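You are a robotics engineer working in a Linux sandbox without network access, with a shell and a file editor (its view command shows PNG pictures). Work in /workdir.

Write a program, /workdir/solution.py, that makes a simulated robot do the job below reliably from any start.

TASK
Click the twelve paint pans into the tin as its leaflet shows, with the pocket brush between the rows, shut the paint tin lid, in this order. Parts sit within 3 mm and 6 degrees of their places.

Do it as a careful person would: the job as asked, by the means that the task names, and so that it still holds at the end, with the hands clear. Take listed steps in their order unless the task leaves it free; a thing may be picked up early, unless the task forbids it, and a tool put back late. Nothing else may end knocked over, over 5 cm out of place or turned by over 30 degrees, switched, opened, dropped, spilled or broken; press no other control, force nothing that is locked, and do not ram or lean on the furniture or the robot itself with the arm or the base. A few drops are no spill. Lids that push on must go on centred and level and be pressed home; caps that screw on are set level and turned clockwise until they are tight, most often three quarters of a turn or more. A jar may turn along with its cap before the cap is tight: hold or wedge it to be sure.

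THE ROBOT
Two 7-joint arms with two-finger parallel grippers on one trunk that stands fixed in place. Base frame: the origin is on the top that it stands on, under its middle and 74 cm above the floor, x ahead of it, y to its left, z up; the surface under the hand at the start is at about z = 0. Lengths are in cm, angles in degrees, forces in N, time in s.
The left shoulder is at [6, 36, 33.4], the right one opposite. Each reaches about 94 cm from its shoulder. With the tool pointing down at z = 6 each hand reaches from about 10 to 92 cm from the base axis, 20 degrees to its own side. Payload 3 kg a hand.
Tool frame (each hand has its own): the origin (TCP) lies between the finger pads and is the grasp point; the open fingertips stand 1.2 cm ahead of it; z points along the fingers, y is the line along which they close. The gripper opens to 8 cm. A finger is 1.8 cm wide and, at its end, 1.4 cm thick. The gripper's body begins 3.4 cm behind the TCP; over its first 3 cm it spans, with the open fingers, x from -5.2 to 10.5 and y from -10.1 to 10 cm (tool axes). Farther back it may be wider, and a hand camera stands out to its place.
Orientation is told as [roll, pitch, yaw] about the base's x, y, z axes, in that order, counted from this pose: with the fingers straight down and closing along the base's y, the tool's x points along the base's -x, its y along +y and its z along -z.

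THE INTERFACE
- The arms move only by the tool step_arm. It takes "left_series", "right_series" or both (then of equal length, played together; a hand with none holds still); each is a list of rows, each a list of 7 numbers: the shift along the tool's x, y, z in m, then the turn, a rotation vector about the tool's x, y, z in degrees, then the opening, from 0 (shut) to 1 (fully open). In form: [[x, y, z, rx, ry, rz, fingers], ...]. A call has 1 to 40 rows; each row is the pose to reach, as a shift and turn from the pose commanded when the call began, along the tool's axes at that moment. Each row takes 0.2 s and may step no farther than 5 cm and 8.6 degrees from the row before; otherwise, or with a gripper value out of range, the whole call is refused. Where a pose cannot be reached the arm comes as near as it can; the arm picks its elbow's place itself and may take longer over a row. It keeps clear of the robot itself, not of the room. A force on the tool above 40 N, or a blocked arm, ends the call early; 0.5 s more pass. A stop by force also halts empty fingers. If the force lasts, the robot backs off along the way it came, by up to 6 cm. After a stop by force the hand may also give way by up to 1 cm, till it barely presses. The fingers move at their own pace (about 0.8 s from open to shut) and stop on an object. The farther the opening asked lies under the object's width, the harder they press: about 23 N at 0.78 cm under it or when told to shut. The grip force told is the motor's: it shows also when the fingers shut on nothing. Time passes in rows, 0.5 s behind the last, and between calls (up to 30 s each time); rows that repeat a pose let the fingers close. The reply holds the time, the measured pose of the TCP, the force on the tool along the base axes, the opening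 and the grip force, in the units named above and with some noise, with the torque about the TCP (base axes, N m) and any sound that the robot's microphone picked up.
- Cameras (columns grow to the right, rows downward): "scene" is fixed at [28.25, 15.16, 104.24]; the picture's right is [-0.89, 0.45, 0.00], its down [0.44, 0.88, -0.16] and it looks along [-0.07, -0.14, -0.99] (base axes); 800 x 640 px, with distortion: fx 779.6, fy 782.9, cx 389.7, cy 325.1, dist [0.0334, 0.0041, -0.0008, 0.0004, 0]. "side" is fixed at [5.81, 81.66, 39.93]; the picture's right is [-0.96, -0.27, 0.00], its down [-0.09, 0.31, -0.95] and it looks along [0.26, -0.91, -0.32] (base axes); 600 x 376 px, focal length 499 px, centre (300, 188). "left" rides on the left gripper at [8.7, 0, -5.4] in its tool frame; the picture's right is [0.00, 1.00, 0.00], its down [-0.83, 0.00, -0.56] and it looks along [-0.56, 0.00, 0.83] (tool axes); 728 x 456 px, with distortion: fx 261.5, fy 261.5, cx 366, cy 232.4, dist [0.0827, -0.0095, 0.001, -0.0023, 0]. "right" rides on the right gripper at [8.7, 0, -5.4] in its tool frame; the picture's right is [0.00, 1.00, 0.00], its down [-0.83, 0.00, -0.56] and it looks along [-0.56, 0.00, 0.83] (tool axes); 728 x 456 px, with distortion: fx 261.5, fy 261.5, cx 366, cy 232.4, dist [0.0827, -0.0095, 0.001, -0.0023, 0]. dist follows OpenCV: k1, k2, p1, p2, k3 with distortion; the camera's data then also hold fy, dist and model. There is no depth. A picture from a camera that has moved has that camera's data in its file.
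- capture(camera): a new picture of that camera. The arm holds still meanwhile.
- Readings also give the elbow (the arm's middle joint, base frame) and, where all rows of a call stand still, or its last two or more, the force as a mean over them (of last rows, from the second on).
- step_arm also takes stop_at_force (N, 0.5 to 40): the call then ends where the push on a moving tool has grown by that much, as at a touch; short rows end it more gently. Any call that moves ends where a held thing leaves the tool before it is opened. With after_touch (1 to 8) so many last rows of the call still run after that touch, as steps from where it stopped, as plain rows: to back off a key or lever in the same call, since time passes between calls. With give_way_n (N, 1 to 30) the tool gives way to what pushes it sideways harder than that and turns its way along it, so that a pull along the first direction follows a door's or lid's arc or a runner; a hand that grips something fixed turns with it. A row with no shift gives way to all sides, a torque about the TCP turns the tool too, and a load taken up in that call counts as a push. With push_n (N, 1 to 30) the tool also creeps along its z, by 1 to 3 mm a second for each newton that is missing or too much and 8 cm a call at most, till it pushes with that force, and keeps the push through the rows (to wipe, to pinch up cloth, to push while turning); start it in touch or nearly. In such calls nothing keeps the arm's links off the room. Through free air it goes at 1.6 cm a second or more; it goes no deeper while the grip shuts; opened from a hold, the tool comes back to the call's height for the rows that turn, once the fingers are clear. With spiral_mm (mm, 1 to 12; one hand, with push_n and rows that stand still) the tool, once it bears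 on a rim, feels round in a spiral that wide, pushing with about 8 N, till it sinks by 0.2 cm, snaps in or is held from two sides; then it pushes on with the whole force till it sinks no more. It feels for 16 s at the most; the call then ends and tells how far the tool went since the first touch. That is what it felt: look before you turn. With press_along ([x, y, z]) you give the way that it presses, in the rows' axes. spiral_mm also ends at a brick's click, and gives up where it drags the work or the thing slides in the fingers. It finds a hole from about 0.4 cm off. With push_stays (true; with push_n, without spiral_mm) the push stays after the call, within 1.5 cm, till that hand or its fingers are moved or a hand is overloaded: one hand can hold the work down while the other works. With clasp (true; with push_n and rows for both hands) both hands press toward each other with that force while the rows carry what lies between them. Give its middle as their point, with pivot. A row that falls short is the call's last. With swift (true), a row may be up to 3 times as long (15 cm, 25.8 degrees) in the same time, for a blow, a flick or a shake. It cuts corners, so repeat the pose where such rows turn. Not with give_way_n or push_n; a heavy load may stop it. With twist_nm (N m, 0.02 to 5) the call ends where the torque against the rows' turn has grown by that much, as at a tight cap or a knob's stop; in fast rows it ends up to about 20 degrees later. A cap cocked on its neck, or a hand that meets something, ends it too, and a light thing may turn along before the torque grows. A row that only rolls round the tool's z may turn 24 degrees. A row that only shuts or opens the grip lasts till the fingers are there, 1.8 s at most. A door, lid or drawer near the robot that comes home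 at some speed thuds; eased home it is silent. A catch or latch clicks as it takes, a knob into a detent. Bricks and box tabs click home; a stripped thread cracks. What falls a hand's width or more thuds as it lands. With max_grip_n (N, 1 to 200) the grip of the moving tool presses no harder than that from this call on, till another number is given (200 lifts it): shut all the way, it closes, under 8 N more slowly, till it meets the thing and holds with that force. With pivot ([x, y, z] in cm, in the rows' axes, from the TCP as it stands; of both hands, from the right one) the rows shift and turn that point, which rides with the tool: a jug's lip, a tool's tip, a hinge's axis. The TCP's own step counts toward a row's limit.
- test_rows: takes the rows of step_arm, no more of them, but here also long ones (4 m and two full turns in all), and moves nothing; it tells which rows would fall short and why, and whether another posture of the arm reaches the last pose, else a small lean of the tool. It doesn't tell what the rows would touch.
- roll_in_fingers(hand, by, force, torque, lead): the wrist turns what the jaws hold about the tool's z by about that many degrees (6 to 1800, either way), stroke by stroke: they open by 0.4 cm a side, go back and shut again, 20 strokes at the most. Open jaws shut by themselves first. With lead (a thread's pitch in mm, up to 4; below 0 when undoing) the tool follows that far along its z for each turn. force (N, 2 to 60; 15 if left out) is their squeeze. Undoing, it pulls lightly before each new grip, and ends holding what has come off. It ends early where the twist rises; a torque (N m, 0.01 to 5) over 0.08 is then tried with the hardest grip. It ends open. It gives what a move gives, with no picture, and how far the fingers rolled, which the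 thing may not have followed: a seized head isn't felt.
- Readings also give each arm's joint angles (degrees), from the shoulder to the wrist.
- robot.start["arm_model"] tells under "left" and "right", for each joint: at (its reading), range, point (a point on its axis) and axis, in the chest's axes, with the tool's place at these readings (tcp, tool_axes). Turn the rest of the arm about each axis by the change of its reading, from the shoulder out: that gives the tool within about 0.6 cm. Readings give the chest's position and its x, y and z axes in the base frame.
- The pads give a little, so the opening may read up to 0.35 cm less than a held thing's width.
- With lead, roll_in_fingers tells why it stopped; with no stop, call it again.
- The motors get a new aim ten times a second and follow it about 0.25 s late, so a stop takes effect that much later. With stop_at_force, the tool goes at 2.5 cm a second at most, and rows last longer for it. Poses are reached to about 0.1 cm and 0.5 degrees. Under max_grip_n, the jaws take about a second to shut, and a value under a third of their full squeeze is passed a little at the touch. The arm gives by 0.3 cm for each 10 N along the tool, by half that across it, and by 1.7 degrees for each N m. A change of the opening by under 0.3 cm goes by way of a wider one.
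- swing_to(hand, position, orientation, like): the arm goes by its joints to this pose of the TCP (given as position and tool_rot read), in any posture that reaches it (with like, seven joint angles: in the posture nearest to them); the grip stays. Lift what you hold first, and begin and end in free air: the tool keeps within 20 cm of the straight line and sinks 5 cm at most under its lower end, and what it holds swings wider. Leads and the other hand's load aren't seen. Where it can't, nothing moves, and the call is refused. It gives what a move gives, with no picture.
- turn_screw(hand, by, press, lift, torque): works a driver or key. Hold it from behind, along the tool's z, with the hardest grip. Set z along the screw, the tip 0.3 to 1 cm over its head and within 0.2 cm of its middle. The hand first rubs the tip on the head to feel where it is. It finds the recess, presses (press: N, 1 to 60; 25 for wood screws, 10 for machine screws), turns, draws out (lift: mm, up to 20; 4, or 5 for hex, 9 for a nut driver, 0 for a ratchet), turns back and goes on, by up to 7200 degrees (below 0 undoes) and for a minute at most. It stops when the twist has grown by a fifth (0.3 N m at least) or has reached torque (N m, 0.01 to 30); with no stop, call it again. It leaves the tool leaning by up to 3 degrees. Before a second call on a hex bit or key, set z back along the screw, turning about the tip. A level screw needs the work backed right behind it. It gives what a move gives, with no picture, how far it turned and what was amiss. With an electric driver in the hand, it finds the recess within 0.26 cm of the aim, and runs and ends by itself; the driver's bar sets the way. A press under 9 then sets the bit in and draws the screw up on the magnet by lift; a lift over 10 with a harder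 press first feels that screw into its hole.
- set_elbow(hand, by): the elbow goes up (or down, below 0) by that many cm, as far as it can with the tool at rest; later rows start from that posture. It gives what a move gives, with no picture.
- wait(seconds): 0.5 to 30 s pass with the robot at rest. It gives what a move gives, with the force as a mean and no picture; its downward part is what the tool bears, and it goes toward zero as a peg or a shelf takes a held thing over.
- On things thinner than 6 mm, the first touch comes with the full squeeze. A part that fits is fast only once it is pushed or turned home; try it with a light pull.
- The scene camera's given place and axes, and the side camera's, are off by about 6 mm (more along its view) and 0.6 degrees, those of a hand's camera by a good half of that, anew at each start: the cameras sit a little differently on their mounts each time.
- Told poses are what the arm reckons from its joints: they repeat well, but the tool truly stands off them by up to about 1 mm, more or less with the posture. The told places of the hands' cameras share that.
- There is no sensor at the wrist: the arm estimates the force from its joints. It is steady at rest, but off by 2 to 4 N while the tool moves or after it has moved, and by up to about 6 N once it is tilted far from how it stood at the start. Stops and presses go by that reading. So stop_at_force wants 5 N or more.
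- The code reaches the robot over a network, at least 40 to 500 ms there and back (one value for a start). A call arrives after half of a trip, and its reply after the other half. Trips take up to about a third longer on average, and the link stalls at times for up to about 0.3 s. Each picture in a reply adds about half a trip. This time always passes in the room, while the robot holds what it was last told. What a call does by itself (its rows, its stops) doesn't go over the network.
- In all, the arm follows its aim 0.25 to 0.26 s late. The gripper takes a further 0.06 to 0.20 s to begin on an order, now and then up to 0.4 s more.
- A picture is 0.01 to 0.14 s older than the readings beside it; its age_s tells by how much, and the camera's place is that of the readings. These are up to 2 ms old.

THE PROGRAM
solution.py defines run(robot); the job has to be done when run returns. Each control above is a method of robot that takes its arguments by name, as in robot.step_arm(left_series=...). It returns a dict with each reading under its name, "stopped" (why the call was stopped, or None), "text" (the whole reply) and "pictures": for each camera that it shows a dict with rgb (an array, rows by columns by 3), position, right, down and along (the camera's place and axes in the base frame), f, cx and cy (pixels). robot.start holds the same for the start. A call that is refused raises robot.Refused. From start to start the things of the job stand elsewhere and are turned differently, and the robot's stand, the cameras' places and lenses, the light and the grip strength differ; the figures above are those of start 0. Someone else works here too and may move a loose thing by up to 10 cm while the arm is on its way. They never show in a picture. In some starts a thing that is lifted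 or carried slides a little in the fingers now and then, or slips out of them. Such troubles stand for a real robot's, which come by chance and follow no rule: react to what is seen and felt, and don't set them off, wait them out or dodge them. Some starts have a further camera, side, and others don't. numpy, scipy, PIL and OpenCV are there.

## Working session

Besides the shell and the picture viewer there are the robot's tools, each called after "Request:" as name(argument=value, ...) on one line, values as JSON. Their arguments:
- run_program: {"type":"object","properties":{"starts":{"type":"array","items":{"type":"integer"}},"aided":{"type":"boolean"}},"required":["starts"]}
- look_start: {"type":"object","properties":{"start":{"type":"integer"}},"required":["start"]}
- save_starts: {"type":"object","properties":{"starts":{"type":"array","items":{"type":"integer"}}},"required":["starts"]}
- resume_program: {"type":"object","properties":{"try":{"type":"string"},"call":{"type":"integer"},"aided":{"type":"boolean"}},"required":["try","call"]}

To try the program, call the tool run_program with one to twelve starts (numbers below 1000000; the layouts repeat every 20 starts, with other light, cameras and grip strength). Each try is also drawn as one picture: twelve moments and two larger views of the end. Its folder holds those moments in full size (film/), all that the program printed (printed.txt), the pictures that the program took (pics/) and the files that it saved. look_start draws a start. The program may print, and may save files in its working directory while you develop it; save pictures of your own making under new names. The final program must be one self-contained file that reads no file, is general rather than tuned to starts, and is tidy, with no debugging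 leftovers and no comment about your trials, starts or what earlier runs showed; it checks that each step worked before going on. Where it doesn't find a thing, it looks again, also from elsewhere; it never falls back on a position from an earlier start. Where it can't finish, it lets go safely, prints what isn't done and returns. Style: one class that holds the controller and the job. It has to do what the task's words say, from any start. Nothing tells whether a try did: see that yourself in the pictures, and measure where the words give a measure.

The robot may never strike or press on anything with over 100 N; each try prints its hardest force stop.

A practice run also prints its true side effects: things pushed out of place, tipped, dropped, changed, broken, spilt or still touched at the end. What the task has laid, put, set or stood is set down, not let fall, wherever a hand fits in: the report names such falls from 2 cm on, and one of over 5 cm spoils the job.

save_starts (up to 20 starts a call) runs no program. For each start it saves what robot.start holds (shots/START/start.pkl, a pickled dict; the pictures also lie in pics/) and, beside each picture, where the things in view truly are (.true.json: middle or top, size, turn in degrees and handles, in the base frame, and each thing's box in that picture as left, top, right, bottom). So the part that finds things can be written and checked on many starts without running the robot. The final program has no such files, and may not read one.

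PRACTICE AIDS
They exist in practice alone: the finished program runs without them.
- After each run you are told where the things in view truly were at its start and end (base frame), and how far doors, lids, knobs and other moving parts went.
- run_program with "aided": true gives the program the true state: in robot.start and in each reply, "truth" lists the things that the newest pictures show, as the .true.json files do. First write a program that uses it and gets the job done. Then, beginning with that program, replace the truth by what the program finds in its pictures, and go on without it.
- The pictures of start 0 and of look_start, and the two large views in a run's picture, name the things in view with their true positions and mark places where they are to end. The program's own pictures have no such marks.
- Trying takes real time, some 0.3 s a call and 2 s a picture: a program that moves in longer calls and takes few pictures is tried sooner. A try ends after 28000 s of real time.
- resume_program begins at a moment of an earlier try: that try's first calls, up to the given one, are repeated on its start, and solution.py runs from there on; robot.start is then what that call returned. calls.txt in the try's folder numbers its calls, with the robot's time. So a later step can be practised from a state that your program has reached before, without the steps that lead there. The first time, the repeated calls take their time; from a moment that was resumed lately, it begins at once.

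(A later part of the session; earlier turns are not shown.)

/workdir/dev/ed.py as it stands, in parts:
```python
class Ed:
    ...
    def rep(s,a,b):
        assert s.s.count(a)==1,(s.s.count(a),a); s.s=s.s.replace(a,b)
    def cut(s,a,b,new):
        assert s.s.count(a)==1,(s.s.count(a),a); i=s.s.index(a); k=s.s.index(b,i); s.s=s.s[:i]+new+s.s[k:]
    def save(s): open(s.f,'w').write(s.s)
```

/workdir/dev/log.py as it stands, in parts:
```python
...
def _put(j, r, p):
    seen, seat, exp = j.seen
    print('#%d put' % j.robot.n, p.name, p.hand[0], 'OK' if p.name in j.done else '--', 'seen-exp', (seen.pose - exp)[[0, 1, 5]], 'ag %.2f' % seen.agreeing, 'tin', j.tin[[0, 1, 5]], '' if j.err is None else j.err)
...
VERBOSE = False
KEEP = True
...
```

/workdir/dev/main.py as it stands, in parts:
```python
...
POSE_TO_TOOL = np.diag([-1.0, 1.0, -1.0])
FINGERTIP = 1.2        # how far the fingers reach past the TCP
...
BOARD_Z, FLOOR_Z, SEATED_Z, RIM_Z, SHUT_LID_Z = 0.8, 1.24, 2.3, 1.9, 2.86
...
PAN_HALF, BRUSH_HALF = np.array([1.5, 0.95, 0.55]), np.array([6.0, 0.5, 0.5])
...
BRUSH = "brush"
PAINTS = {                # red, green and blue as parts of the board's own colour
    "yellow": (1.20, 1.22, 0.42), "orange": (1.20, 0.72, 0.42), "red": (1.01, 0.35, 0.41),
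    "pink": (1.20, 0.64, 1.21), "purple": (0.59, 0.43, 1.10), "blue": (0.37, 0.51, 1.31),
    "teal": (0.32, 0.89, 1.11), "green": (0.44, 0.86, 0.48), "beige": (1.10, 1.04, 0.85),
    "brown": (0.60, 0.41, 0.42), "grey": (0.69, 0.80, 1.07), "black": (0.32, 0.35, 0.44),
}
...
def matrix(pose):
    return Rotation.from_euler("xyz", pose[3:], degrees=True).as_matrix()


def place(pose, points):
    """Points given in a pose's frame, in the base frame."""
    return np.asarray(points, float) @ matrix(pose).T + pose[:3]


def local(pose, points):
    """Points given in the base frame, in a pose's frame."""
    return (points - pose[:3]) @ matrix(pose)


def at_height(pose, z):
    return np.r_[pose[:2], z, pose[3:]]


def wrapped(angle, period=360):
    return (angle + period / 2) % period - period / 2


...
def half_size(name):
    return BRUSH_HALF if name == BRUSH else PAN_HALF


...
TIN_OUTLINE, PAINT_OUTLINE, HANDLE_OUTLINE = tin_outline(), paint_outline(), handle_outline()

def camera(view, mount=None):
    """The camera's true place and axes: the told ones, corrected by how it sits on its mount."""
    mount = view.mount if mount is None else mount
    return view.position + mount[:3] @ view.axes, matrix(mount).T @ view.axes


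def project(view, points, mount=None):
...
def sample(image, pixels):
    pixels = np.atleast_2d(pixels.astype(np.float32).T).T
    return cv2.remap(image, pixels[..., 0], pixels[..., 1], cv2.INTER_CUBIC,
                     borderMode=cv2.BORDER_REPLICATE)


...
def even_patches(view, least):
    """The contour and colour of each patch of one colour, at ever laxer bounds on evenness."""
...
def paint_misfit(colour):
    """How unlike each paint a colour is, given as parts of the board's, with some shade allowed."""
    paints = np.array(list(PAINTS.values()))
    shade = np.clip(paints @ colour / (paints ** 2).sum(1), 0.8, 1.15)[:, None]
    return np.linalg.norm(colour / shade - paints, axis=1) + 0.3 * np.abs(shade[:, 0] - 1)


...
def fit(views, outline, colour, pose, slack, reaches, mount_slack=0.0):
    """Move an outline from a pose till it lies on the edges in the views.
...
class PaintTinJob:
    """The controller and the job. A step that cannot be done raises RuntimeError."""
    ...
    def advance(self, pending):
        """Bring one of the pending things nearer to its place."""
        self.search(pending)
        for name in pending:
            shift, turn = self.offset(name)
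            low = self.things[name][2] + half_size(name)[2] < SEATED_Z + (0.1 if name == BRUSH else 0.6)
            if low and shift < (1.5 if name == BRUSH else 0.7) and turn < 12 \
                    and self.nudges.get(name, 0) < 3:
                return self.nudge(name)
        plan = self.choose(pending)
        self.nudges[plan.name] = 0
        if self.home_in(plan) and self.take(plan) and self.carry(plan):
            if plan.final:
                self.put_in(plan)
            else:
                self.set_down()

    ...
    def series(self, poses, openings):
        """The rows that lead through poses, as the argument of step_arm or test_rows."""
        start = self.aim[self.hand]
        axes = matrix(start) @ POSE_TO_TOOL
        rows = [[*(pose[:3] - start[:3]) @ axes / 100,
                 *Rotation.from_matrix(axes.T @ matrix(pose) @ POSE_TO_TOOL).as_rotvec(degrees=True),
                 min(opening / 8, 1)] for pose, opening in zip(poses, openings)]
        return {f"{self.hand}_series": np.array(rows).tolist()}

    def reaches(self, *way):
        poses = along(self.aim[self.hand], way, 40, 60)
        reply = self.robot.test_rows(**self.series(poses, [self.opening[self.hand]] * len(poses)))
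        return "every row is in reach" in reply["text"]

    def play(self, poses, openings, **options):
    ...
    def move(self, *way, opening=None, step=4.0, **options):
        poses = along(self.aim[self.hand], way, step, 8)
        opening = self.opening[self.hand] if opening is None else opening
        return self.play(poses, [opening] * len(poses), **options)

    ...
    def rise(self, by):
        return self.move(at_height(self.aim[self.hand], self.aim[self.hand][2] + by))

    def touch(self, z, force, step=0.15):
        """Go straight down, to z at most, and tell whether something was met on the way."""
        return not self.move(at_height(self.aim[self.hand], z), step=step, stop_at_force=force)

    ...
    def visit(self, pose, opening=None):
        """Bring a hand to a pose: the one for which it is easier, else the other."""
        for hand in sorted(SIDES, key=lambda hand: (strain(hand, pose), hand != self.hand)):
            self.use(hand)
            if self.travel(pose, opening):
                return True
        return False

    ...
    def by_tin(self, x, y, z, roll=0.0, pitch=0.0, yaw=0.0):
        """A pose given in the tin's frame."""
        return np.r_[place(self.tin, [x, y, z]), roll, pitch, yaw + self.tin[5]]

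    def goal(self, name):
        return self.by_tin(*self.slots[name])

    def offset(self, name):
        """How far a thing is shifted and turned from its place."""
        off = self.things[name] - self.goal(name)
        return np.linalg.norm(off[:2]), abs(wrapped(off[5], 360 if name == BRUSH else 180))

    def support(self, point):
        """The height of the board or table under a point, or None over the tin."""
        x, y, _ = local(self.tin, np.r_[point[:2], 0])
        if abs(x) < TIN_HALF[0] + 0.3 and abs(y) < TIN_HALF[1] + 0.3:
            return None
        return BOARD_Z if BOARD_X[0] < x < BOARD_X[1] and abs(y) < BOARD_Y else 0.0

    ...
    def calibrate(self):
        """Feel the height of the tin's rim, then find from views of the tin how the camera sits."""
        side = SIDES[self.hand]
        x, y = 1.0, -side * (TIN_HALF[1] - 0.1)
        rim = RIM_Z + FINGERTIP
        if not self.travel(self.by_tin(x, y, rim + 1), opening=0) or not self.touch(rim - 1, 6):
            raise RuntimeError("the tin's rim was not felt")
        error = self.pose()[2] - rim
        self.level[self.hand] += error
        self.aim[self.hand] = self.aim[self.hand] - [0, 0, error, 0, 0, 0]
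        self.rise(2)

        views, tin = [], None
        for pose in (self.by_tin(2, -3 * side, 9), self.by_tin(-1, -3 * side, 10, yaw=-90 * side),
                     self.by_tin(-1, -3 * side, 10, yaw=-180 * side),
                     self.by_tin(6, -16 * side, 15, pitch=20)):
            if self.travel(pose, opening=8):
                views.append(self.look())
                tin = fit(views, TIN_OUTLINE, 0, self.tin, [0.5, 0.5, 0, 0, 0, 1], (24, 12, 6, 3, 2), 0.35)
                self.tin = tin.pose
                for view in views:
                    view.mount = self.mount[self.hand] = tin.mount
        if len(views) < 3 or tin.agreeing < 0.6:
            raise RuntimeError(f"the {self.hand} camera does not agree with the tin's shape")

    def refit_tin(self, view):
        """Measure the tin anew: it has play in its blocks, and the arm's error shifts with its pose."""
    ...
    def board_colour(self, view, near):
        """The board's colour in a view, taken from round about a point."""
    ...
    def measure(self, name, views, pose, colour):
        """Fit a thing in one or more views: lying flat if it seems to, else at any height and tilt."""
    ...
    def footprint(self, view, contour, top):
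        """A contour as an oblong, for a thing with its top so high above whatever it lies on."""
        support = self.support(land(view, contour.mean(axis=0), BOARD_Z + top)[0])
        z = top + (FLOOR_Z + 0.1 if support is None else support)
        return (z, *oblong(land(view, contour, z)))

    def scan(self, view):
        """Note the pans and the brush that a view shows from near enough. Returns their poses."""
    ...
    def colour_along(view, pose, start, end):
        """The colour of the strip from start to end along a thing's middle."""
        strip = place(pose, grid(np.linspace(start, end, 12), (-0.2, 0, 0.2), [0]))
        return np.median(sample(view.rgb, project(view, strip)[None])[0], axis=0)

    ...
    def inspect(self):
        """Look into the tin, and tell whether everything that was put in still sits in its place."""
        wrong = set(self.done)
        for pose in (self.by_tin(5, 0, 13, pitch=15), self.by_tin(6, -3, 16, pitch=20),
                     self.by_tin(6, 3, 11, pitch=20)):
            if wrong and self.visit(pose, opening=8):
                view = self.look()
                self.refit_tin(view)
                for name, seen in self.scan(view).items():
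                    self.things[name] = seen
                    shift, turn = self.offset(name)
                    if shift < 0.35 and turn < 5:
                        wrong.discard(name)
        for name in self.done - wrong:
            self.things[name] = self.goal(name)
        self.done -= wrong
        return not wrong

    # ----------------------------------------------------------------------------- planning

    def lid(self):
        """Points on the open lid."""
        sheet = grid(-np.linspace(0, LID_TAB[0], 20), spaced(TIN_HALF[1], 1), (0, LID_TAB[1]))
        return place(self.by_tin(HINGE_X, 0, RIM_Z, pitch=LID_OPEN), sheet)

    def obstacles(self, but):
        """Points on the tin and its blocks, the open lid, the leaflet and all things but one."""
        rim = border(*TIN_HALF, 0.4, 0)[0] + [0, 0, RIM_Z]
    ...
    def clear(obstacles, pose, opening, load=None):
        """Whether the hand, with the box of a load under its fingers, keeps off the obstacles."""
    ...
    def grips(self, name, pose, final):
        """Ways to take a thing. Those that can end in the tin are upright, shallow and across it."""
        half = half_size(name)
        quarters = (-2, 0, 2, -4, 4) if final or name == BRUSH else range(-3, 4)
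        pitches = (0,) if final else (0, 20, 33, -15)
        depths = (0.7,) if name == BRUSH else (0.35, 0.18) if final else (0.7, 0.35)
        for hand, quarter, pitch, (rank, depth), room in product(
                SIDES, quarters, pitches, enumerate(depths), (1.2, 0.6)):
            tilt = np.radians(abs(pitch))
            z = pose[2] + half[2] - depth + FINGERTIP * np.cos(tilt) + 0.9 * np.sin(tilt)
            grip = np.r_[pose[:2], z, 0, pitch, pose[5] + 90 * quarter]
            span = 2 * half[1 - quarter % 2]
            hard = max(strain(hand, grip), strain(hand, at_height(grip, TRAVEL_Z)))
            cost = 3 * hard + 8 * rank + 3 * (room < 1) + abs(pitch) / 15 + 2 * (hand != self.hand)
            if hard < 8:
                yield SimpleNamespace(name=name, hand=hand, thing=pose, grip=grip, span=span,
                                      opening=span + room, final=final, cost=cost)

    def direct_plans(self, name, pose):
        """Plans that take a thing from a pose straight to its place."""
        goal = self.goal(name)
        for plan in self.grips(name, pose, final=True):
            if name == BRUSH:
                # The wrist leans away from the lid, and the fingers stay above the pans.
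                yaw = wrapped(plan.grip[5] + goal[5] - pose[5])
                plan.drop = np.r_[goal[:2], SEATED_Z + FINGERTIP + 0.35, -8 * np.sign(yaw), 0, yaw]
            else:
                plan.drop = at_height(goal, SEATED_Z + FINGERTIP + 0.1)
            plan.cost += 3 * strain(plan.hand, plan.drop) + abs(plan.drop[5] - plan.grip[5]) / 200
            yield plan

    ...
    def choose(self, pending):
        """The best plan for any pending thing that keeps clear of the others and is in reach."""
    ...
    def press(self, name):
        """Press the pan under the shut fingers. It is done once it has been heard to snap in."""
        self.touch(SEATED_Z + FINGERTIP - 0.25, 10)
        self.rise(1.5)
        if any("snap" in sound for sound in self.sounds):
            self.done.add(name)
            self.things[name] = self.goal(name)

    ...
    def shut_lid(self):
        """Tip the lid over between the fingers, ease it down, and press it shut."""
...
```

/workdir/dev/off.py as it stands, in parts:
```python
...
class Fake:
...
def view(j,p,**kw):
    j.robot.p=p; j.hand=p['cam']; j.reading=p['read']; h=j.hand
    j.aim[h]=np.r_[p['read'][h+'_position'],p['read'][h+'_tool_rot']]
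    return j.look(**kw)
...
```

```bash
cd /workdir && sed -n 800,1200p dev/main.py; cat dev/log.py; cat dev/off.py; cat dev/ed.py
```

```text
                      if self.clear(obstacles, option[1], plan.opening))
            for cost, drop in islice(usable, 2):
                yield SimpleNamespace(**{**vars(plan), "cost": plan.cost + cost, "drop": drop})

    def routes(self, plan, obstacles):
        """Free ways from a plan's grip to above its drop, the lowest first."""
        half = half_size(plan.name)
        under = plan.grip[2] - plan.thing[2] + half[2]
        load = (half[0] + 0.4, max(half[1], plan.span / 2) + 0.4, under + 0.2)
        x, y, _ = local(self.tin, plan.grip[:3])
        middle = (y + local(self.tin, plan.drop[:3])[1]) / 2
        for extra in (0, 3.5, 9):
            z = max(SEATED_Z + 0.65 + under, plan.grip[2] + 0.8) + extra
            start, end = at_height(plan.grip, z), at_height(plan.drop, z)
            corners = [np.r_[place(self.tin, [via_x, via_y, z]), turned[3:]]
                       for via_x, via_y, turned in product((x, -3), (y, middle), (start, end))]
            for way in [[start, end]] + [[start, corner, end] for corner in corners]:
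                poses = along(start, way, 1.5, 8)
                limit = max(strain(plan.hand, start), strain(plan.hand, end)) + 1
                if all(strain(plan.hand, pose) < limit and self.clear(obstacles, pose, plan.span, load)
                       for pose in poses):
                    yield way
                    break

    def choose(self, pending):
        """The best plan for any pending thing that keeps clear of the others and is in reach."""
        direct = [plan for name in pending for plan in self.direct_plans(name, self.things[name])]
        for plans in ((plan for plan in direct if plan.cost < 7),
                      (plan for name in pending for plan in self.shifting_plans(name)),
                      (plan for plan in direct if plan.cost >= 7)):
            for plan in sorted(plans, key=lambda plan: plan.cost)[:40]:
                obstacles = self.obstacles(but=plan.name)
                if not all(self.clear(obstacles, at_height(plan.grip, plan.grip[2] + up), plan.opening)
                           for up in (0, 2, 4, 7)):
                    continue
                for way in islice(self.routes(plan, obstacles), 2):
                    self.use(plan.hand)
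                    if self.reaches(*self.way_to(plan.grip), *way, plan.drop):
                        plan.way = way
                        return plan
        raise RuntimeError(f"no way to take: {', '.join(pending)}")

    # ----------------------------------------------------------------------------- handling

    def home_in(self, plan):
        """Come down over a thing, looking twice, and shift the plan's grip to where it truly is."""
        name, views = plan.name, []
        for z in (TRAVEL_Z, plan.grip[2] + 4):
            above = at_height(plan.grip, z)
            if not self.move(*self.way_to(above), above, opening=plan.opening + 2):
                self.park()
                return False
            views.append(self.look())
            del self.things[name]
            self.scan(views[-1])
            if name not in self.things or np.linalg.norm((self.things[name] - plan.thing)[:2]) > 1.2:
                return False
        thing = self.measure(name, views, self.things[name], self.colours[name])
        self.things[name] = thing.pose
        turn = wrapped(thing.pose[5] - plan.thing[5], 360 if name == BRUSH else 180)
        plan.grip = plan.grip + [*(thing.pose - plan.thing)[:3], 0, 0, turn]
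        plan.thing = thing.pose
        return (thing.agreeing > 0.6 and abs(turn) < 10
                and self.clear(self.obstacles(but=name), plan.grip, plan.opening))

    def take(self, plan):
        """Grip a thing, and note how it sits in the fingers."""
        self.move(at_height(plan.grip, plan.grip[2] + 2), opening=plan.opening)
        self.touch(plan.grip[2], 8, step=0.4)
        del self.things[plan.name]
        if self.pose()[2] < plan.grip[2] + 0.15:
            self.set_fingers(0)
            if abs(self.width() + 0.1 - plan.span) < 0.3:
                seat = local(self.pose(), plan.thing[:3]) * [1, 0, 1]
                self.held = SimpleNamespace(name=plan.name, span=plan.span, seat=seat,
                                            turn=plan.thing[5] - plan.grip[5])
                return True
            self.set_fingers(plan.opening)
        self.rise(3)
        return False

    def still_held(self):
        """Whether the thing is still between the fingers. If it is not, the hand rises."""
        if self.held and abs(self.width() + 0.1 - self.held.span) > 0.4:
            if self.width() > 0.3:
                self.set_down()
            self.held = None
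            self.rise(3)
        return self.held is not None

    def carry(self, plan):
        plan.way[0] = at_height(plan.grip, plan.way[0][2])
        arrived = self.move(*plan.way, plan.way[-1], step=2.5)
        if self.still_held() and not arrived:
            self.set_down()
        return self.held is not None

    def set_down(self):
        """Lower what is held till it stands, and let go."""
        if self.held is None:
            return
        held, self.held = self.held, None
        under = self.pose()[2] - place(self.pose(), held.seat)[2] + half_size(held.name)[2]
        self.touch((self.support(self.pose()) or 0.0) + under - 0.03, 6, step=0.3)
        pose = self.pose()
        self.set_fingers(held.span + 0.8)
        self.rise(3)
        self.things[held.name] = np.r_[place(pose, held.seat), 0, 0, wrapped(pose[5] + held.turn)]

    def put_in(self, plan):
        """Line the held thing up with its place by sight, let it in, and press a pan home."""
        name, held = plan.name, self.held
        view = self.look(mask_fingers=False)
        tool = self.pose()
        expected = np.r_[place(tool, held.seat), 0, 0, tool[5] + held.turn]
        outline = HANDLE_OUTLINE if name == BRUSH else PAINT_OUTLINE
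        seen = fit([view], outline, self.colours[name], expected, [0.4, 0.4, 0.01, 0, 0, 1], (9, 4, 2))
        self.hide_fingers(view)
        self.things[name] = seen.pose
        self.refit_tin(view)
        del self.things[name]
        seat = local(tool, seen.pose[:3])
        self.seen = (seen, seat, expected)
        seat[0] = (seat[0] + held.seat[0]) / 2

        goal = self.goal(name)
        drop = plan.drop.copy()
        drop[5] += wrapped(goal[5] - held.turn - drop[5], 180)
        drop[:2] += goal[:2] - place(drop, seat)[:2]
        self.move(at_height(drop, tool[2]))
        self.sounds.clear()
        self.touch(drop[2], 6, step=0.3)
        for _ in range(2):
            error = (drop - self.pose()) * [1, 1, 0, 0, 0, 0]
            if np.linalg.norm(error) > 0.04:
                self.move(self.aim[self.hand] + error)
        if not self.still_held():
            return
        self.held = None
        self.set_fingers(held.span + 0.7)
        self.rise(0.8)
        if name == BRUSH:
            self.rise(3)
        else:
            self.set_fingers(0)
            self.press(name)

    def press(self, name):
        """Press the pan under the shut fingers. It is done once it has been heard to snap in."""
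        self.touch(SEATED_Z + FINGERTIP - 0.25, 10)
        self.rise(1.5)
        if any("snap" in sound for sound in self.sounds):
            self.done.add(name)
            self.things[name] = self.goal(name)

    def nudge(self, name):
        """Slide a thing that lies almost in its place the rest of the way with a fingertip."""
        self.nudges[name] = self.nudges.get(name, 0) + 1
        shift, turn = self.offset(name)
        if name == BRUSH and shift < 0.15 and turn < 4:
            self.done.add(name)
            return
        pose, goal = self.things.pop(name), self.goal(name)
        top = pose[2] + half_size(name)[2] + FINGERTIP
        if not self.visit(np.r_[pose[:2], top + 0.8, 0, 0, self.tin[5]], opening=0):
            raise RuntimeError(f"the {name} is out of reach")
        self.sounds.clear()
        self.touch(top - 0.6, 5, step=0.1)
        end = np.r_[goal[:2], self.pose()[2] - 0.15, 0, 0, self.tin[5]]
        self.move(at_height(self.aim[self.hand], end[2]), end, step=0.1)
        if name == BRUSH:
            self.rise(2)
            return
        circle = np.radians(np.arange(0, 720, 45))
        self.move(*(end + [0.2 * np.cos(a), 0.2 * np.sin(a), 0, 0, 0, 0] for a in circle), end)
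        self.press(name)

    def shut_lid(self):
        """Tip the lid over between the fingers, ease it down, and press it shut."""
        for _ in range(3):
            self.lower_lid()
            shut = SHUT_LID_Z + FINGERTIP
            if not self.visit(self.by_tin(-4, 0, shut + 2), opening=0):
                break
            self.touch(shut - 0.35, 12)
            height = self.pose()[2]
            self.rise(3)
            if abs(height - shut) < 0.15:
                self.lid_shut = True
                return
            if height > shut:
                raise RuntimeError("something keeps the lid from shutting")
        raise RuntimeError("the lid did not come down")

    def lower_lid(self):
        """One finger pushes the lid's tab from behind, then the other lets it slide down."""
        angles = np.r_[LID_OPEN + 3:60:-4, 60:4:-2.5]
        cosine, sine = np.cos(np.radians(angles)), np.sin(np.radians(angles))
        tab_x = HINGE_X - LID_TAB[0] * cosine + LID_TAB[1] * sine
        tab_z = RIM_Z + LID_TAB[0] * sine + LID_TAB[1] * cosine
        openings = np.interp(angles, (30, 55), (8.0, 3.4))
        # The front finger draws up along the tab as it goes, so that it cannot wedge the lid.
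        depth = np.interp(angles, (5, 60, 100), (0.2, 2.2, 1.4))
        lead = np.interp(angles, (55, 75, 90), (0.0, 2.6, 2.6))
        xs = np.minimum.accumulate(tab_x - lead + openings / 2)
        zs = np.maximum(tab_z - depth, SHUT_LID_Z + 0.5) + FINGERTIP
        hands = sorted(SIDES, key=lambda hand: max(
            strain(hand, self.by_tin(xs[-1], 0, z, yaw=-90 * SIDES[hand])) for z in (zs[-1], TRAVEL_Z)))
        for hand in hands:
            self.use(hand)
            arc = [self.by_tin(x, 0, z, yaw=-90 * SIDES[hand]) for x, z in zip(xs, zs)]
            above = at_height(arc[0], TRAVEL_Z + 1)
            if self.reaches(*self.way_to(above), *arc[::4], arc[-1]):
                self.travel(above, opening=openings[0])
                if not self.touch(arc[0][2], 8, step=0.5):
                    self.play(arc, list(openings), stop_at_force=12)
                self.move(at_height(self.aim[self.hand], TRAVEL_Z))
                return
        raise RuntimeError("the lid is out of reach")


def run(robot):
    PaintTinJob(robot).run()


# ---------------------------------------------------------------- development logging
import pickle, time, traceback
np.set_printoptions(precision=2, suppress=True, linewidth=200)
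J = PaintTinJob
def _wrap(name, after):
    old = getattr(J, name)
    def new(self, *a, **k):
        r = old(self, *a, **k)
        try: after(self, r, *a, **k)
        except Exception: traceback.print_exc()
        return r
    setattr(J, name, new)
class _Spy:
    def __init__(s, robot): s.r = robot; s.n = 0; s.truth = {}; s.shots = []; s.job = None
    def __getattr__(s, k):
        v = getattr(s.r, k)
        if k in ('start', 'Refused'): return v
        def call(**kw):
            r = v(**kw); s.n += 1
            for t in r.get('truth') or []: s.truth[t['name']] = t
            if k == 'capture':
                j = s.job; p = dict(r['pictures'][kw['camera']]); p['cam'] = kw['camera']; p['n'] = s.n
                p['read'] = {a: b for a, b in j.reading.items() if a not in ('pictures', 'arm_model')}; p['truth'] = r.get('truth')
                p['state'] = pickle.dumps({a: b for a, b in vars(j).items() if a not in ('robot', 'reading')})
                p['by'] = [f.name for f in traceback.extract_stack() if f.name in ('find_tin', 'calibrate', 'read_leaflet', 'search', 'home_in', 'put_in', 'inspect', 'nudge', 'shut_lid')][-1:]
                if KEEP: s.shots.append(p)
            elif k == 'test_rows':
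                if 'every row' not in r['text']: print(' #%d no reach' % s.n, s.job.hand, r['text'][:110].replace('\n', '|'))
            elif k == 'step_arm':
                extra = [l for l in r['text'].split('\n') if not l.startswith(('left_', 'right_', 't:', 'chest', 'left joints', 'right joints', 'stops so', 'head pan', 'heard: snap'))]
                if extra and (VERBOSE or not (r['stopped'] and 'stop_at_force' in kw) or 'heard' in r['text']): print(' #%d' % s.n, s.job.hand[0], r[s.job.hand + '_position'], '|'.join(extra)[:170])
            return r
        return call
def _true(j, name):
    t = j.robot.truth.get('pocket brush' if name == BRUSH else name + ' paint pan')
    return t and np.r_[t['centre'], t['yaw'], t['tilt']]
def _cal(j, r): print('#%d cal' % j.robot.n, j.hand, 'level %.2f' % j.level[j.hand], j.mount[j.hand], j.tin[[0, 1, 5]])
def _choose(j, p, pending):
    if not p.final or VERBOSE or p.cost > 3: print('#%d plan' % j.robot.n, p.name, p.hand, 'final' if p.final else 'shift', 'cost %.1f' % p.cost, p.grip.round(1), '->', p.drop.round(1), 'ways', len(p.way), 'z %.1f' % p.way[0][2])
def _home(j, ok, p):
    t = _true(j, p.name)
    if not ok: print('#%d home_in failed' % j.robot.n, p.name, p.thing, j.things.get(p.name), t)
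    j.err = None if t is None else np.r_[p.thing[:3] - t[:3], wrapped(p.thing[5] - t[3] - 90 * 0, 90)]
def _take(j, ok, p):
    if not ok: print('#%d take failed' % j.robot.n, p.name, j.pose(), j.width())
def _carry(j, ok, p):
    if not ok: print('#%d carry failed' % j.robot.n, p.name, j.pose(), j.width())
def _put(j, r, p):
    seen, seat, exp = j.seen
    print('#%d put' % j.robot.n, p.name, p.hand[0], 'OK' if p.name in j.done else '--', 'seen-exp', (seen.pose - exp)[[0, 1, 5]], 'ag %.2f' % seen.agreeing, 'tin', j.tin[[0, 1, 5]], '' if j.err is None else j.err)
def _nudge(j, r, name): print('#%d nudge' % j.robot.n, name, j.nudges.get(name), 'OK' if name in j.done else '--', _true(j, name))
def _insp(j, ok): print('#%d inspect' % j.robot.n, ok, [n for n in j.slots if n not in j.done])
for _n, _f in (('calibrate', _cal), ('choose', _choose), ('home_in', _home), ('take', _take), ('carry', _carry), ('put_in', _put), ('nudge', _nudge), ('inspect', _insp)): _wrap(_n, _f)
VERBOSE = False
KEEP = True
def run(robot):
    spy = _Spy(robot); job = spy.job = J(spy)
    try: job.run()
    finally:
        print('calls', spy.n, 't', job.reading['t'])
        if KEEP:
            for p in spy.shots: p['rgb'] = cv2.imencode('.png', p['rgb'])[1]
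            pickle.dump(spy.shots, open('shots.pkl', 'wb'))
import sys,pickle,time,numpy as np,cv2; sys.path.insert(0,'dev')
import main; from main import *
np.set_printoptions(precision=2,suppress=True,linewidth=190)
class Fake:
    class Refused(Exception): pass
    def __init__(s): s.start=pickle.load(open('shots/0/start.pkl','rb'))
    def capture(s,camera): return {'pictures':{camera:s.p}}
def view(j,p,**kw):
    j.robot.p=p; j.hand=p['cam']; j.reading=p['read']; h=j.hand
    j.aim[h]=np.r_[p['read'][h+'_position'],p['read'][h+'_tool_rot']]
    return j.look(**kw)
def truth_of(T,name):
    t=T['pocket brush' if name=='brush' else name+' paint pan']; return np.r_[t['centre'],t['yaw']+90]
class Ed:
    def __init__(s,f='dev/main.py'): s.f=f; s.s=open(f).read()
    def rep(s,a,b):
        assert s.s.count(a)==1,(s.s.count(a),a); s.s=s.s.replace(a,b)
    def cut(s,a,b,new):
        assert s.s.count(a)==1,(s.s.count(a),a); i=s.s.index(a); k=s.s.index(b,i); s.s=s.s[:i]+new+s.s[k:]
    def save(s): open(s.f,'w').write(s.s)
```

```bash
cd /workdir && cat > dev/t7.py <<'E'
from off import *
S=pickle.load(open('runs/015_start1/shots.pkl','rb'))
for p in S: p['rgb']=cv2.imdecode(p['rgb'],1)
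print([(p['n'],p['by']) for p in S[-5:]])
p=S[-1]
j=PaintTinJob(Fake()); j.__dict__.update(pickle.loads(p['state']))
v=view(j,p)
print(j.scan(v))
print(j.goal('brush'), j.things.get('brush'), j.offset('brush'))
print([t for t in p['truth'] if 'brush' in t['name']])
cv2.imwrite('/tmp/a.png',cv2.resize(p['rgb'][...,::-1],None,fx=2,fy=2,interpolation=cv2.INTER_CUBIC))
E
python dev/t7.py; tail -12 runs/015_start1/calls.txt | cut -c1-200
```

```text
[(311, ['inspect']), (314, ['home_in']), (316, ['home_in']), (321, ['put_in']), (330, ['search'])]
{'black': array([27.71, -9.25,  1.63,  2.56, -0.4 ,  0.25]), 'brown': array([27.69, -4.8 ,  1.64,  0.01, -2.79,  1.1 ]), 'beige': array([27.64, -2.58,  1.66, -2.07,  0.59,  1.05]), 'green': array([27.61, -0.35,  1.67, -0.78,  0.51,  0.78]), 'teal': array([27.61,  1.84,  1.8 , -1.26, -1.18,  0.33]), 'blue': array([33.33, -9.2 ,  1.66,  0.83,  1.45,  0.22]), 'purple': array([33.31, -6.97,  1.63,  1.99,  0.52,  0.2 ]), 'pink': array([33.29, -4.67,  1.88,  7.2 , -2.33,  0.75]), 'red': array([33.28, -2.55,  1.74, -2.86, -2.55,  0.97]), 'orange': array([33.25, -0.32,  1.71, -1.04,  0.55,  0.82]), 'yellow': array([33.26,  1.95,  1.65, -0.64, -0.5 ,  1.17]), 'brush': array([30.5 , -3.65,  1.99,  0.  ,  5.06, 90.5 ])}
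[30.45 -3.65  1.74  0.    0.   90.41] [30.5  -3.65  1.99  0.    5.06 90.5 ] (np.float64(0.04397568910819969), np.float64(0.08244604410583634))
[{'name': 'pocket brush', 'centre': [30.6, -3.5, 1.7], 'size': [12.0, 1.0, 1.0], 'yaw': -90.0, 'tilt': 7, 'foot_top_z': [1.2, 2.3]}]
322 486.6 s step_arm
323 487.9 s step_arm
324 488.9 s step_arm
325 490.4 s step_arm
326 491.4 s step_arm
327 492.5 s step_arm
328 492.8 s test_rows
329 497.5 s step_arm
330 497.8 s capture
331 499.5 s step_arm
332 504.3 s step_arm
333 505.5 s set_elbow
```

View /tmp/a.png

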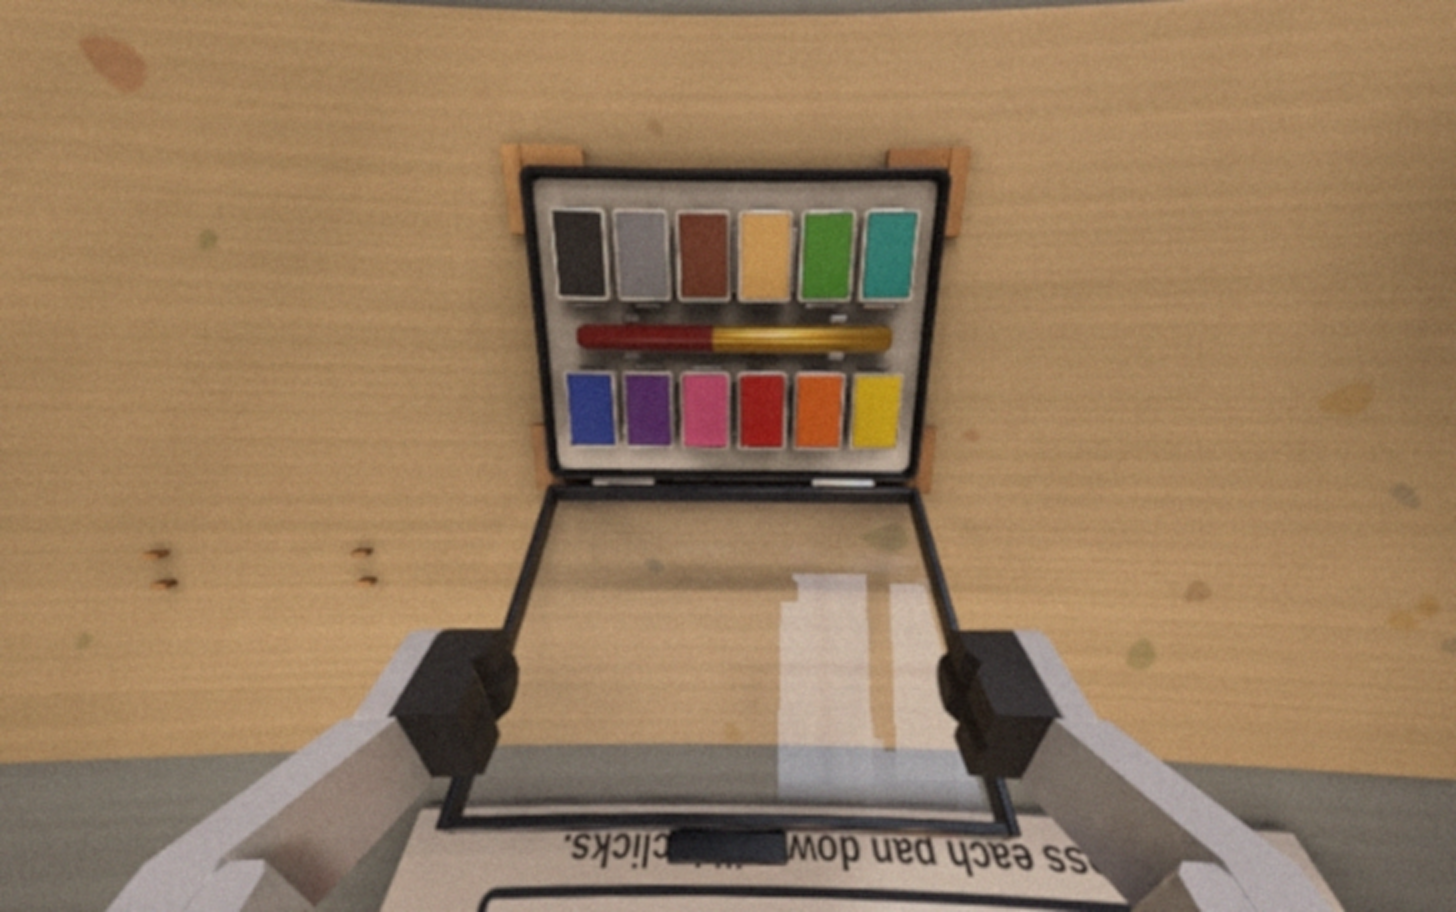

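```bash
cd /workdir && cat > dev/t7.py <<'E'
from off import *
S=pickle.load(open('runs/015_start1/shots.pkl','rb'))
for p in S: p['rgb']=cv2.imdecode(p['rgb'],1)
for p in (S[-5],S[-1]):
    j=PaintTinJob(Fake()); j.__dict__.update(pickle.loads(p['state']))
    v=view(j,p)
    print(j.refit_tin(v), j.tin)
    for n in j.slots:
        g=j.goal(n)
        o=HANDLE_OUTLINE if n==BRUSH else PAINT_OUTLINE
        f=fit([v],o,j.colours[n],g,[0.6,0.6,0.01,0,0,5],(6,3,2))
        col=j.colour_along(v,g+[0,0,0.5,0,0,0],-1,1)
        m=paint_misfit(col/j.board_colour(v,g[:3]))
        print(n,(f.pose-g)[[0,1,5]],'%.2f'%f.agreeing,list(PAINTS)[m.argmin()],'%.2f'%m.min(),col,j.colours[n])
    g=j.goal('grey')
    for contour, colour in even_patches(v, 40):
        z, middle, heading, length, width, fill = j.footprint(v, contour, 2 * PAN_HALF[2])
        if np.linalg.norm(middle-g[:2])<1:
            pose = np.r_[middle, z - PAN_HALF[2], 0, 0, heading]
            pan=j.measure('grey',[v],pose,colour)
            edge, out = PAINT_OUTLINE
            rim = sample(v.rgb, project(v, place(pan.pose, edge[0] + 0.05 * out))[None])[0]
            print('patch',middle,length,width,fill,colour,pan.agreeing,np.mean(rim[:, 2] > colour.min() + 12), np.percentile(rim[:,2],[10,50,90]))
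E
python dev/t7.py
```

```text
True [30.47 -3.67  0.    0.    0.    0.44]
yellow [-0.01  0.03  0.67] 1.00 yellow 0.11 [215.51 171.8   35.71] [221. 179.  32.]
orange [-0.02  0.01  0.64] 1.00 orange 0.12 [205.17  93.48  34.04] [254. 115.  46.]
red [ 0.    0.   -0.08] 1.00 red 0.15 [166.97  37.75  31.78] [157.  31.  26.]
pink [ 0.01  0.01 -0.48] 1.00 pink 0.09 [195.32  79.55 108.97] [225.  89. 112.]
purple [ 0.02  0.01 -0.28] 1.00 purple 0.08 [ 95.72  52.9  104.87] [145.  81. 138.]
blue [0.01 0.   0.17] 1.00 blue 0.05 [ 62.86  71.23 134.98] [ 56.  65. 128.]
teal [-0.02  0.01  0.17] 1.00 teal 0.04 [ 54.79 128.28 115.63] [ 63. 144. 122.]
green [-0.02  0.    0.02] 1.00 green 0.05 [ 76.55 122.64  47.17] [ 71. 112.  44.]
beige [-0.02  0.01  0.22] 0.93 beige 0.06 [197.25 146.7   83.63] [245. 171.  94.]
brown [-0.01  0.01  0.87] 1.00 brown 0.03 [107.3   58.33  42.  ] [103.  57.  41.]
grey [0.   0.   0.59] 1.00 grey 0.03 [123.88 113.86 110.26] [125. 114. 110.]
black [0.   0.01 0.11] 1.00 black 0.04 [54.94 47.6  43.25] [64. 52. 44.]
brush [ 0.12 -0.05  0.34] 0.09 grey 0.12 [166.06 147.91 131.77] [80.9  25.1  20.58]
patch [27.67 -7.02] 2.797996997833252 1.6823300123214722 0.8524377619334959 [125. 115. 111.] 1.0 0.7272727272727273 [116.4  130.92 158.75]
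patch [27.7  -7.01] 2.788057327270508 1.7533137798309326 0.9179689506372664 [124. 114. 111.] 1.0 0.7272727272727273 [116.4  130.92 159.21]
patch [27.7 -7. ] 2.7824630737304688 1.7801250219345093 0.9459314337820633 [124. 114. 110.] 1.0 0.7954545454545454 [116.4  130.92 159.21]
patch [27.7  -6.99] 2.783402919769287 1.8668349981307983 0.9192523607189984 [124. 114. 110.] 1.0 0.7954545454545454 [116.31 130.92 159.21]
True [30.47 -3.67  0.    0.    0.    0.46]
yellow [0.01 0.02 0.55] 1.00 yellow 0.13 [185.72 148.09  28.18] [221. 179.  32.]
orange [ 0.01 -0.    0.27] 1.00 orange 0.12 [177.49  80.64  29.59] [254. 115.  46.]
red [-0.    0.01  0.62] 1.00 red 0.17 [142.44  30.73  25.89] [157.  31.  26.]
pink [0.   0.01 0.53] 0.84 pink 0.10 [167.26  67.14  92.33] [225.  89. 112.]
purple [0.   0.01 0.02] 0.98 purple 0.10 [80.21 43.21 89.06] [145.  81. 138.]
blue [0.02 0.01 0.08] 1.00 blue 0.09 [ 49.8   57.19 113.69] [ 56.  65. 128.]
teal [-0.03 -0.    0.06] 1.00 teal 0.02 [ 51.19 118.89 106.71] [ 63. 144. 122.]
green [-0.02  0.    0.22] 1.00 green 0.03 [ 72.03 115.62  44.2 ] [ 71. 112.  44.]
beige [0.01 0.01 0.46] 0.91 beige 0.01 [188.28 141.19  81.81] [245. 171.  94.]
brown [0.  0.  0.5] 1.00 brown 0.01 [103.11  56.38  40.48] [103.  57.  41.]
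grey [0.   0.   0.47] 0.80 grey 0.02 [115.93 105.45 103.03] [125. 114. 110.]
black [ 0.01  0.   -0.27] 1.00 black 0.04 [48.32 42.43 38.7 ] [64. 52. 44.]
brush [0.03 0.05 0.22] 0.88 orange 0.32 [146.39 104.04  38.51] [84.66 31.25 25.53]
patch [27.72 -6.97] 2.738457679748535 1.7304736375808716 0.8799097006444567 [115. 106. 103.] 1.0 0.5227272727272727 [100.78 115.91 138.73]
patch [27.71 -6.95] 2.760136365890503 1.8153787851333618 0.8866694112621238 [115. 106. 102.] 1.0 0.5227272727272727 [101.36 115.91 138.68]
patch [27.76 -6.95] 2.9003186225891113 1.9698505401611328 0.8658968905851624 [115. 106. 102.] 1.0 0.5227272727272727 [100.52 115.39 139.04]
patch [27.78 -7.  ] 2.8973591327667236 2.0587682723999023 0.8950090062989632 [115. 106. 102.] 1.0 0.5227272727272727 [100.78 115.36 138.73]
```

```bash
cd /workdir && cat > /tmp/e.py <<'E'
import sys; sys.path.insert(0,'dev')
from ed import Ed
e=Ed()
e.cut('''        start = self.aim[self.hand]
        axes = matrix(start) @ POSE_TO_TOOL''','''    def reaches(''','''        start = self.aim[self.hand]
        axes = matrix(start) @ POSE_TO_TOOL
        rows, turn = [], np.zeros(3)
        for pose, opening in zip(poses, openings):
            before = turn
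            turn = Rotation.from_matrix(axes.T @ matrix(pose) @ POSE_TO_TOOL).as_rotvec(degrees=True)
            if np.linalg.norm(turn - before) > 180:    # count on past half a turn
                turn = turn * (1 - 360 / np.linalg.norm(turn))
            rows.append([*(pose[:3] - start[:3]) @ axes / 100, *turn, min(opening / 8, 1)])
        return {f"{self.hand}_series": np.array(rows).tolist()}

''')
e.rep('''        for pose in (self.by_tin(2, -3 * side, 9), self.by_tin(-1, -3 * side, 10, yaw=-90 * side),
                     self.by_tin(-1, -3 * side, 10, yaw=-180 * side),
                     self.by_tin(6, -16 * side, 15, pitch=20)):''','''        for pose in (self.by_tin(2, -3 * side, 9), self.by_tin(-1, -3 * side, 10, yaw=-90 * side),
                     self.by_tin(-1, -3 * side, 10, yaw=-180 * side),
                     self.by_tin(6, -16 * side, 15, pitch=20)):''')
e.cut('''        for name in pending:
            shift, turn = self.offset(name)''','''        plan = self.choose(pending)''','''        for name in pending:
            if self.almost_in(name) and self.nudges.get(name, 0) < 3:
                return self.nudge(name)
''')
e.rep('''    def support(self, point):''','''    def almost_in(self, name):
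        """Whether a thing lies so near its place that it can be slid in."""
        shift, turn = self.offset(name)
        if name == BRUSH:
            return abs(local(self.tin, self.things[name][:3])[0]) < 0.8 and shift < 1.6 and turn < 10
        return shift < 0.7 and turn < 12 and self.things[name][2] + PAN_HALF[2] < SEATED_Z + 0.6

    def support(self, point):''')
e.cut('''                for name, seen in self.scan(view).items():
                    self.things[name] = seen''','''        self.done -= wrong''','''                wrong = {name for name in wrong if not self.shows_in_place(view, name)}
        for name in wrong:
            del self.things[name]
''')
e.rep('''    # ----------------------------------------------------------------------------- planning
''','''    def shows_in_place(self, view, name):
        goal = self.goal(name)
        seen = fit([view], outline_of(name), self.colours[name], goal, [0.6, 0.6, 0.01, 0, 0, 5], (6, 3, 2))
        if name != BRUSH:
            colour = self.colour_along(view, goal + [0, 0, PAN_HALF[2], 0, 0, 0], -1, 1)
            if list(PAINTS)[paint_misfit(colour / self.board_colour(view, goal[:3])).argmin()] != name:
                return False
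        off = seen.pose - goal
        return seen.agreeing > 0.55 and np.linalg.norm(off[:2]) < 0.22 and abs(off[5]) < 4

    # ----------------------------------------------------------------------------- planning
''')
e.rep('''def camera(view, mount=None):''','''def outline_of(name):
    return HANDLE_OUTLINE if name == BRUSH else PAINT_OUTLINE


def camera(view, mount=None):''')
e.rep('''        outline = HANDLE_OUTLINE if name == BRUSH else PAINT_OUTLINE
        slack =''','''        outline = outline_of(name)
        slack =''')
e.rep('''        outline = HANDLE_OUTLINE if name == BRUSH else PAINT_OUTLINE
        seen = fit([view], outline, self''','''        seen = fit([view], outline_of(name), self''')
# brush lean at the grip too
e.rep('''        depths = (0.7,) if name == BRUSH''','''        depths = (0.65,) if name == BRUSH''')
e.rep('''                plan.drop = np.r_[goal[:2], SEATED_Z + FINGERTIP + 0.35, -8 * np.sign(yaw), 0, yaw]
''','''                plan.drop = np.r_[goal[:2], SEATED_Z + FINGERTIP + 0.3, -7 * np.sign(yaw), 0, yaw]
                plan.grip[3] = -5 * np.sign(yaw)
''')
e.cut('''    def press(self, name):''','''    def shut_lid(self):''','''    def press(self, name, lined_up=False):
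        """Press the pan under the shut fingers. It is in if it snaps, or if it lies true and low."""
        self.touch(SEATED_Z + FINGERTIP - 0.25, 10)
        low = self.pose()[2] - FINGERTIP < SEATED_Z + 0.08
        self.rise(1.5)
        if any("snap" in sound for sound in self.sounds) or (lined_up and low):
            self.accept(name)

    def accept(self, name):
        self.done.add(name)
        self.things[name] = self.goal(name)

    def nudge(self, name):
        """Slide a thing that lies almost in its place the rest of the way with the fingertips."""
        self.nudges[name] = self.nudges.get(name, 0) + 1
        shift, turn = self.offset(name)
        lined_up = shift < 0.15 and turn < 3
        pose, goal = self.things.pop(name), self.goal(name)
        top = pose[2] + half_size(name)[2] + FINGERTIP
        if not self.visit(np.r_[pose[:2], top + 0.8, 0, 0, self.tin[5]], opening=0):
            raise RuntimeError(f"the {name} is out of reach")
        self.sounds.clear()
        self.touch(SEATED_Z + FINGERTIP - 0.35, 5, step=0.1)
        if name == BRUSH and lined_up and self.pose()[2] - FINGERTIP < SEATED_Z + 0.08:
            self.accept(name)
        else:
            end = np.r_[goal[:2], self.pose()[2] - 0.15, 0, 0, self.tin[5]]
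            self.move(at_height(self.aim[self.hand], end[2]), end, step=0.1)
            if name != BRUSH:
                circle = np.radians(np.arange(0, 720, 45))
                self.move(*(end + [0.2 * np.cos(a), 0.2 * np.sin(a), 0, 0, 0, 0] for a in circle), end)
                self.press(name, lined_up)
        self.rise(2)

''')
e.save()
e=Ed('dev/log.py')
e.cut("def _put(","def _nudge",'''def _put(j, r, p):
    seen, seat, exp = j.seen
    t = j.robot.held_truth.get('pocket brush' if p.name == BRUSH else p.name + ' paint pan')
    t = t and np.r_[t['centre'], t['yaw'], t['tilt']]
    odd = p.name not in j.done or np.abs((seen.pose - exp)[:2]).max() > 0.1 or (t is not None and (np.abs(t[:3] - exp[:3]).max() > 0.2 or t[4] > 2))
    if odd or VERBOSE: print('#%d put' % j.robot.n, p.name, p.hand[0], 'OK' if p.name in j.done else '--', 'seen-exp', (seen.pose - exp)[[0, 1, 5]], 'ag %.2f' % seen.agreeing, '' if t is None else ('true-exp', t[:3] - exp[:3], 'yaw %.0f tilt %.0f' % (wrapped(t[3] - exp[5], 90), t[4])))
''')
e.rep("                if KEEP: s.shots.append(p)","                if p['by'] == ['put_in']: s.held_truth = {t['name']: t for t in r.get('truth') or []}\n                if KEEP: s.shots.append(p)")
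e.rep("if 'every row' not in r['text']: print(","if 'every row' not in r['text'] and VERBOSE: print(")
e.save()
E
python /tmp/e.py && cat dev/main.py dev/log.py > solution.py && python -c "import solution"
```

```text
(no output)
```

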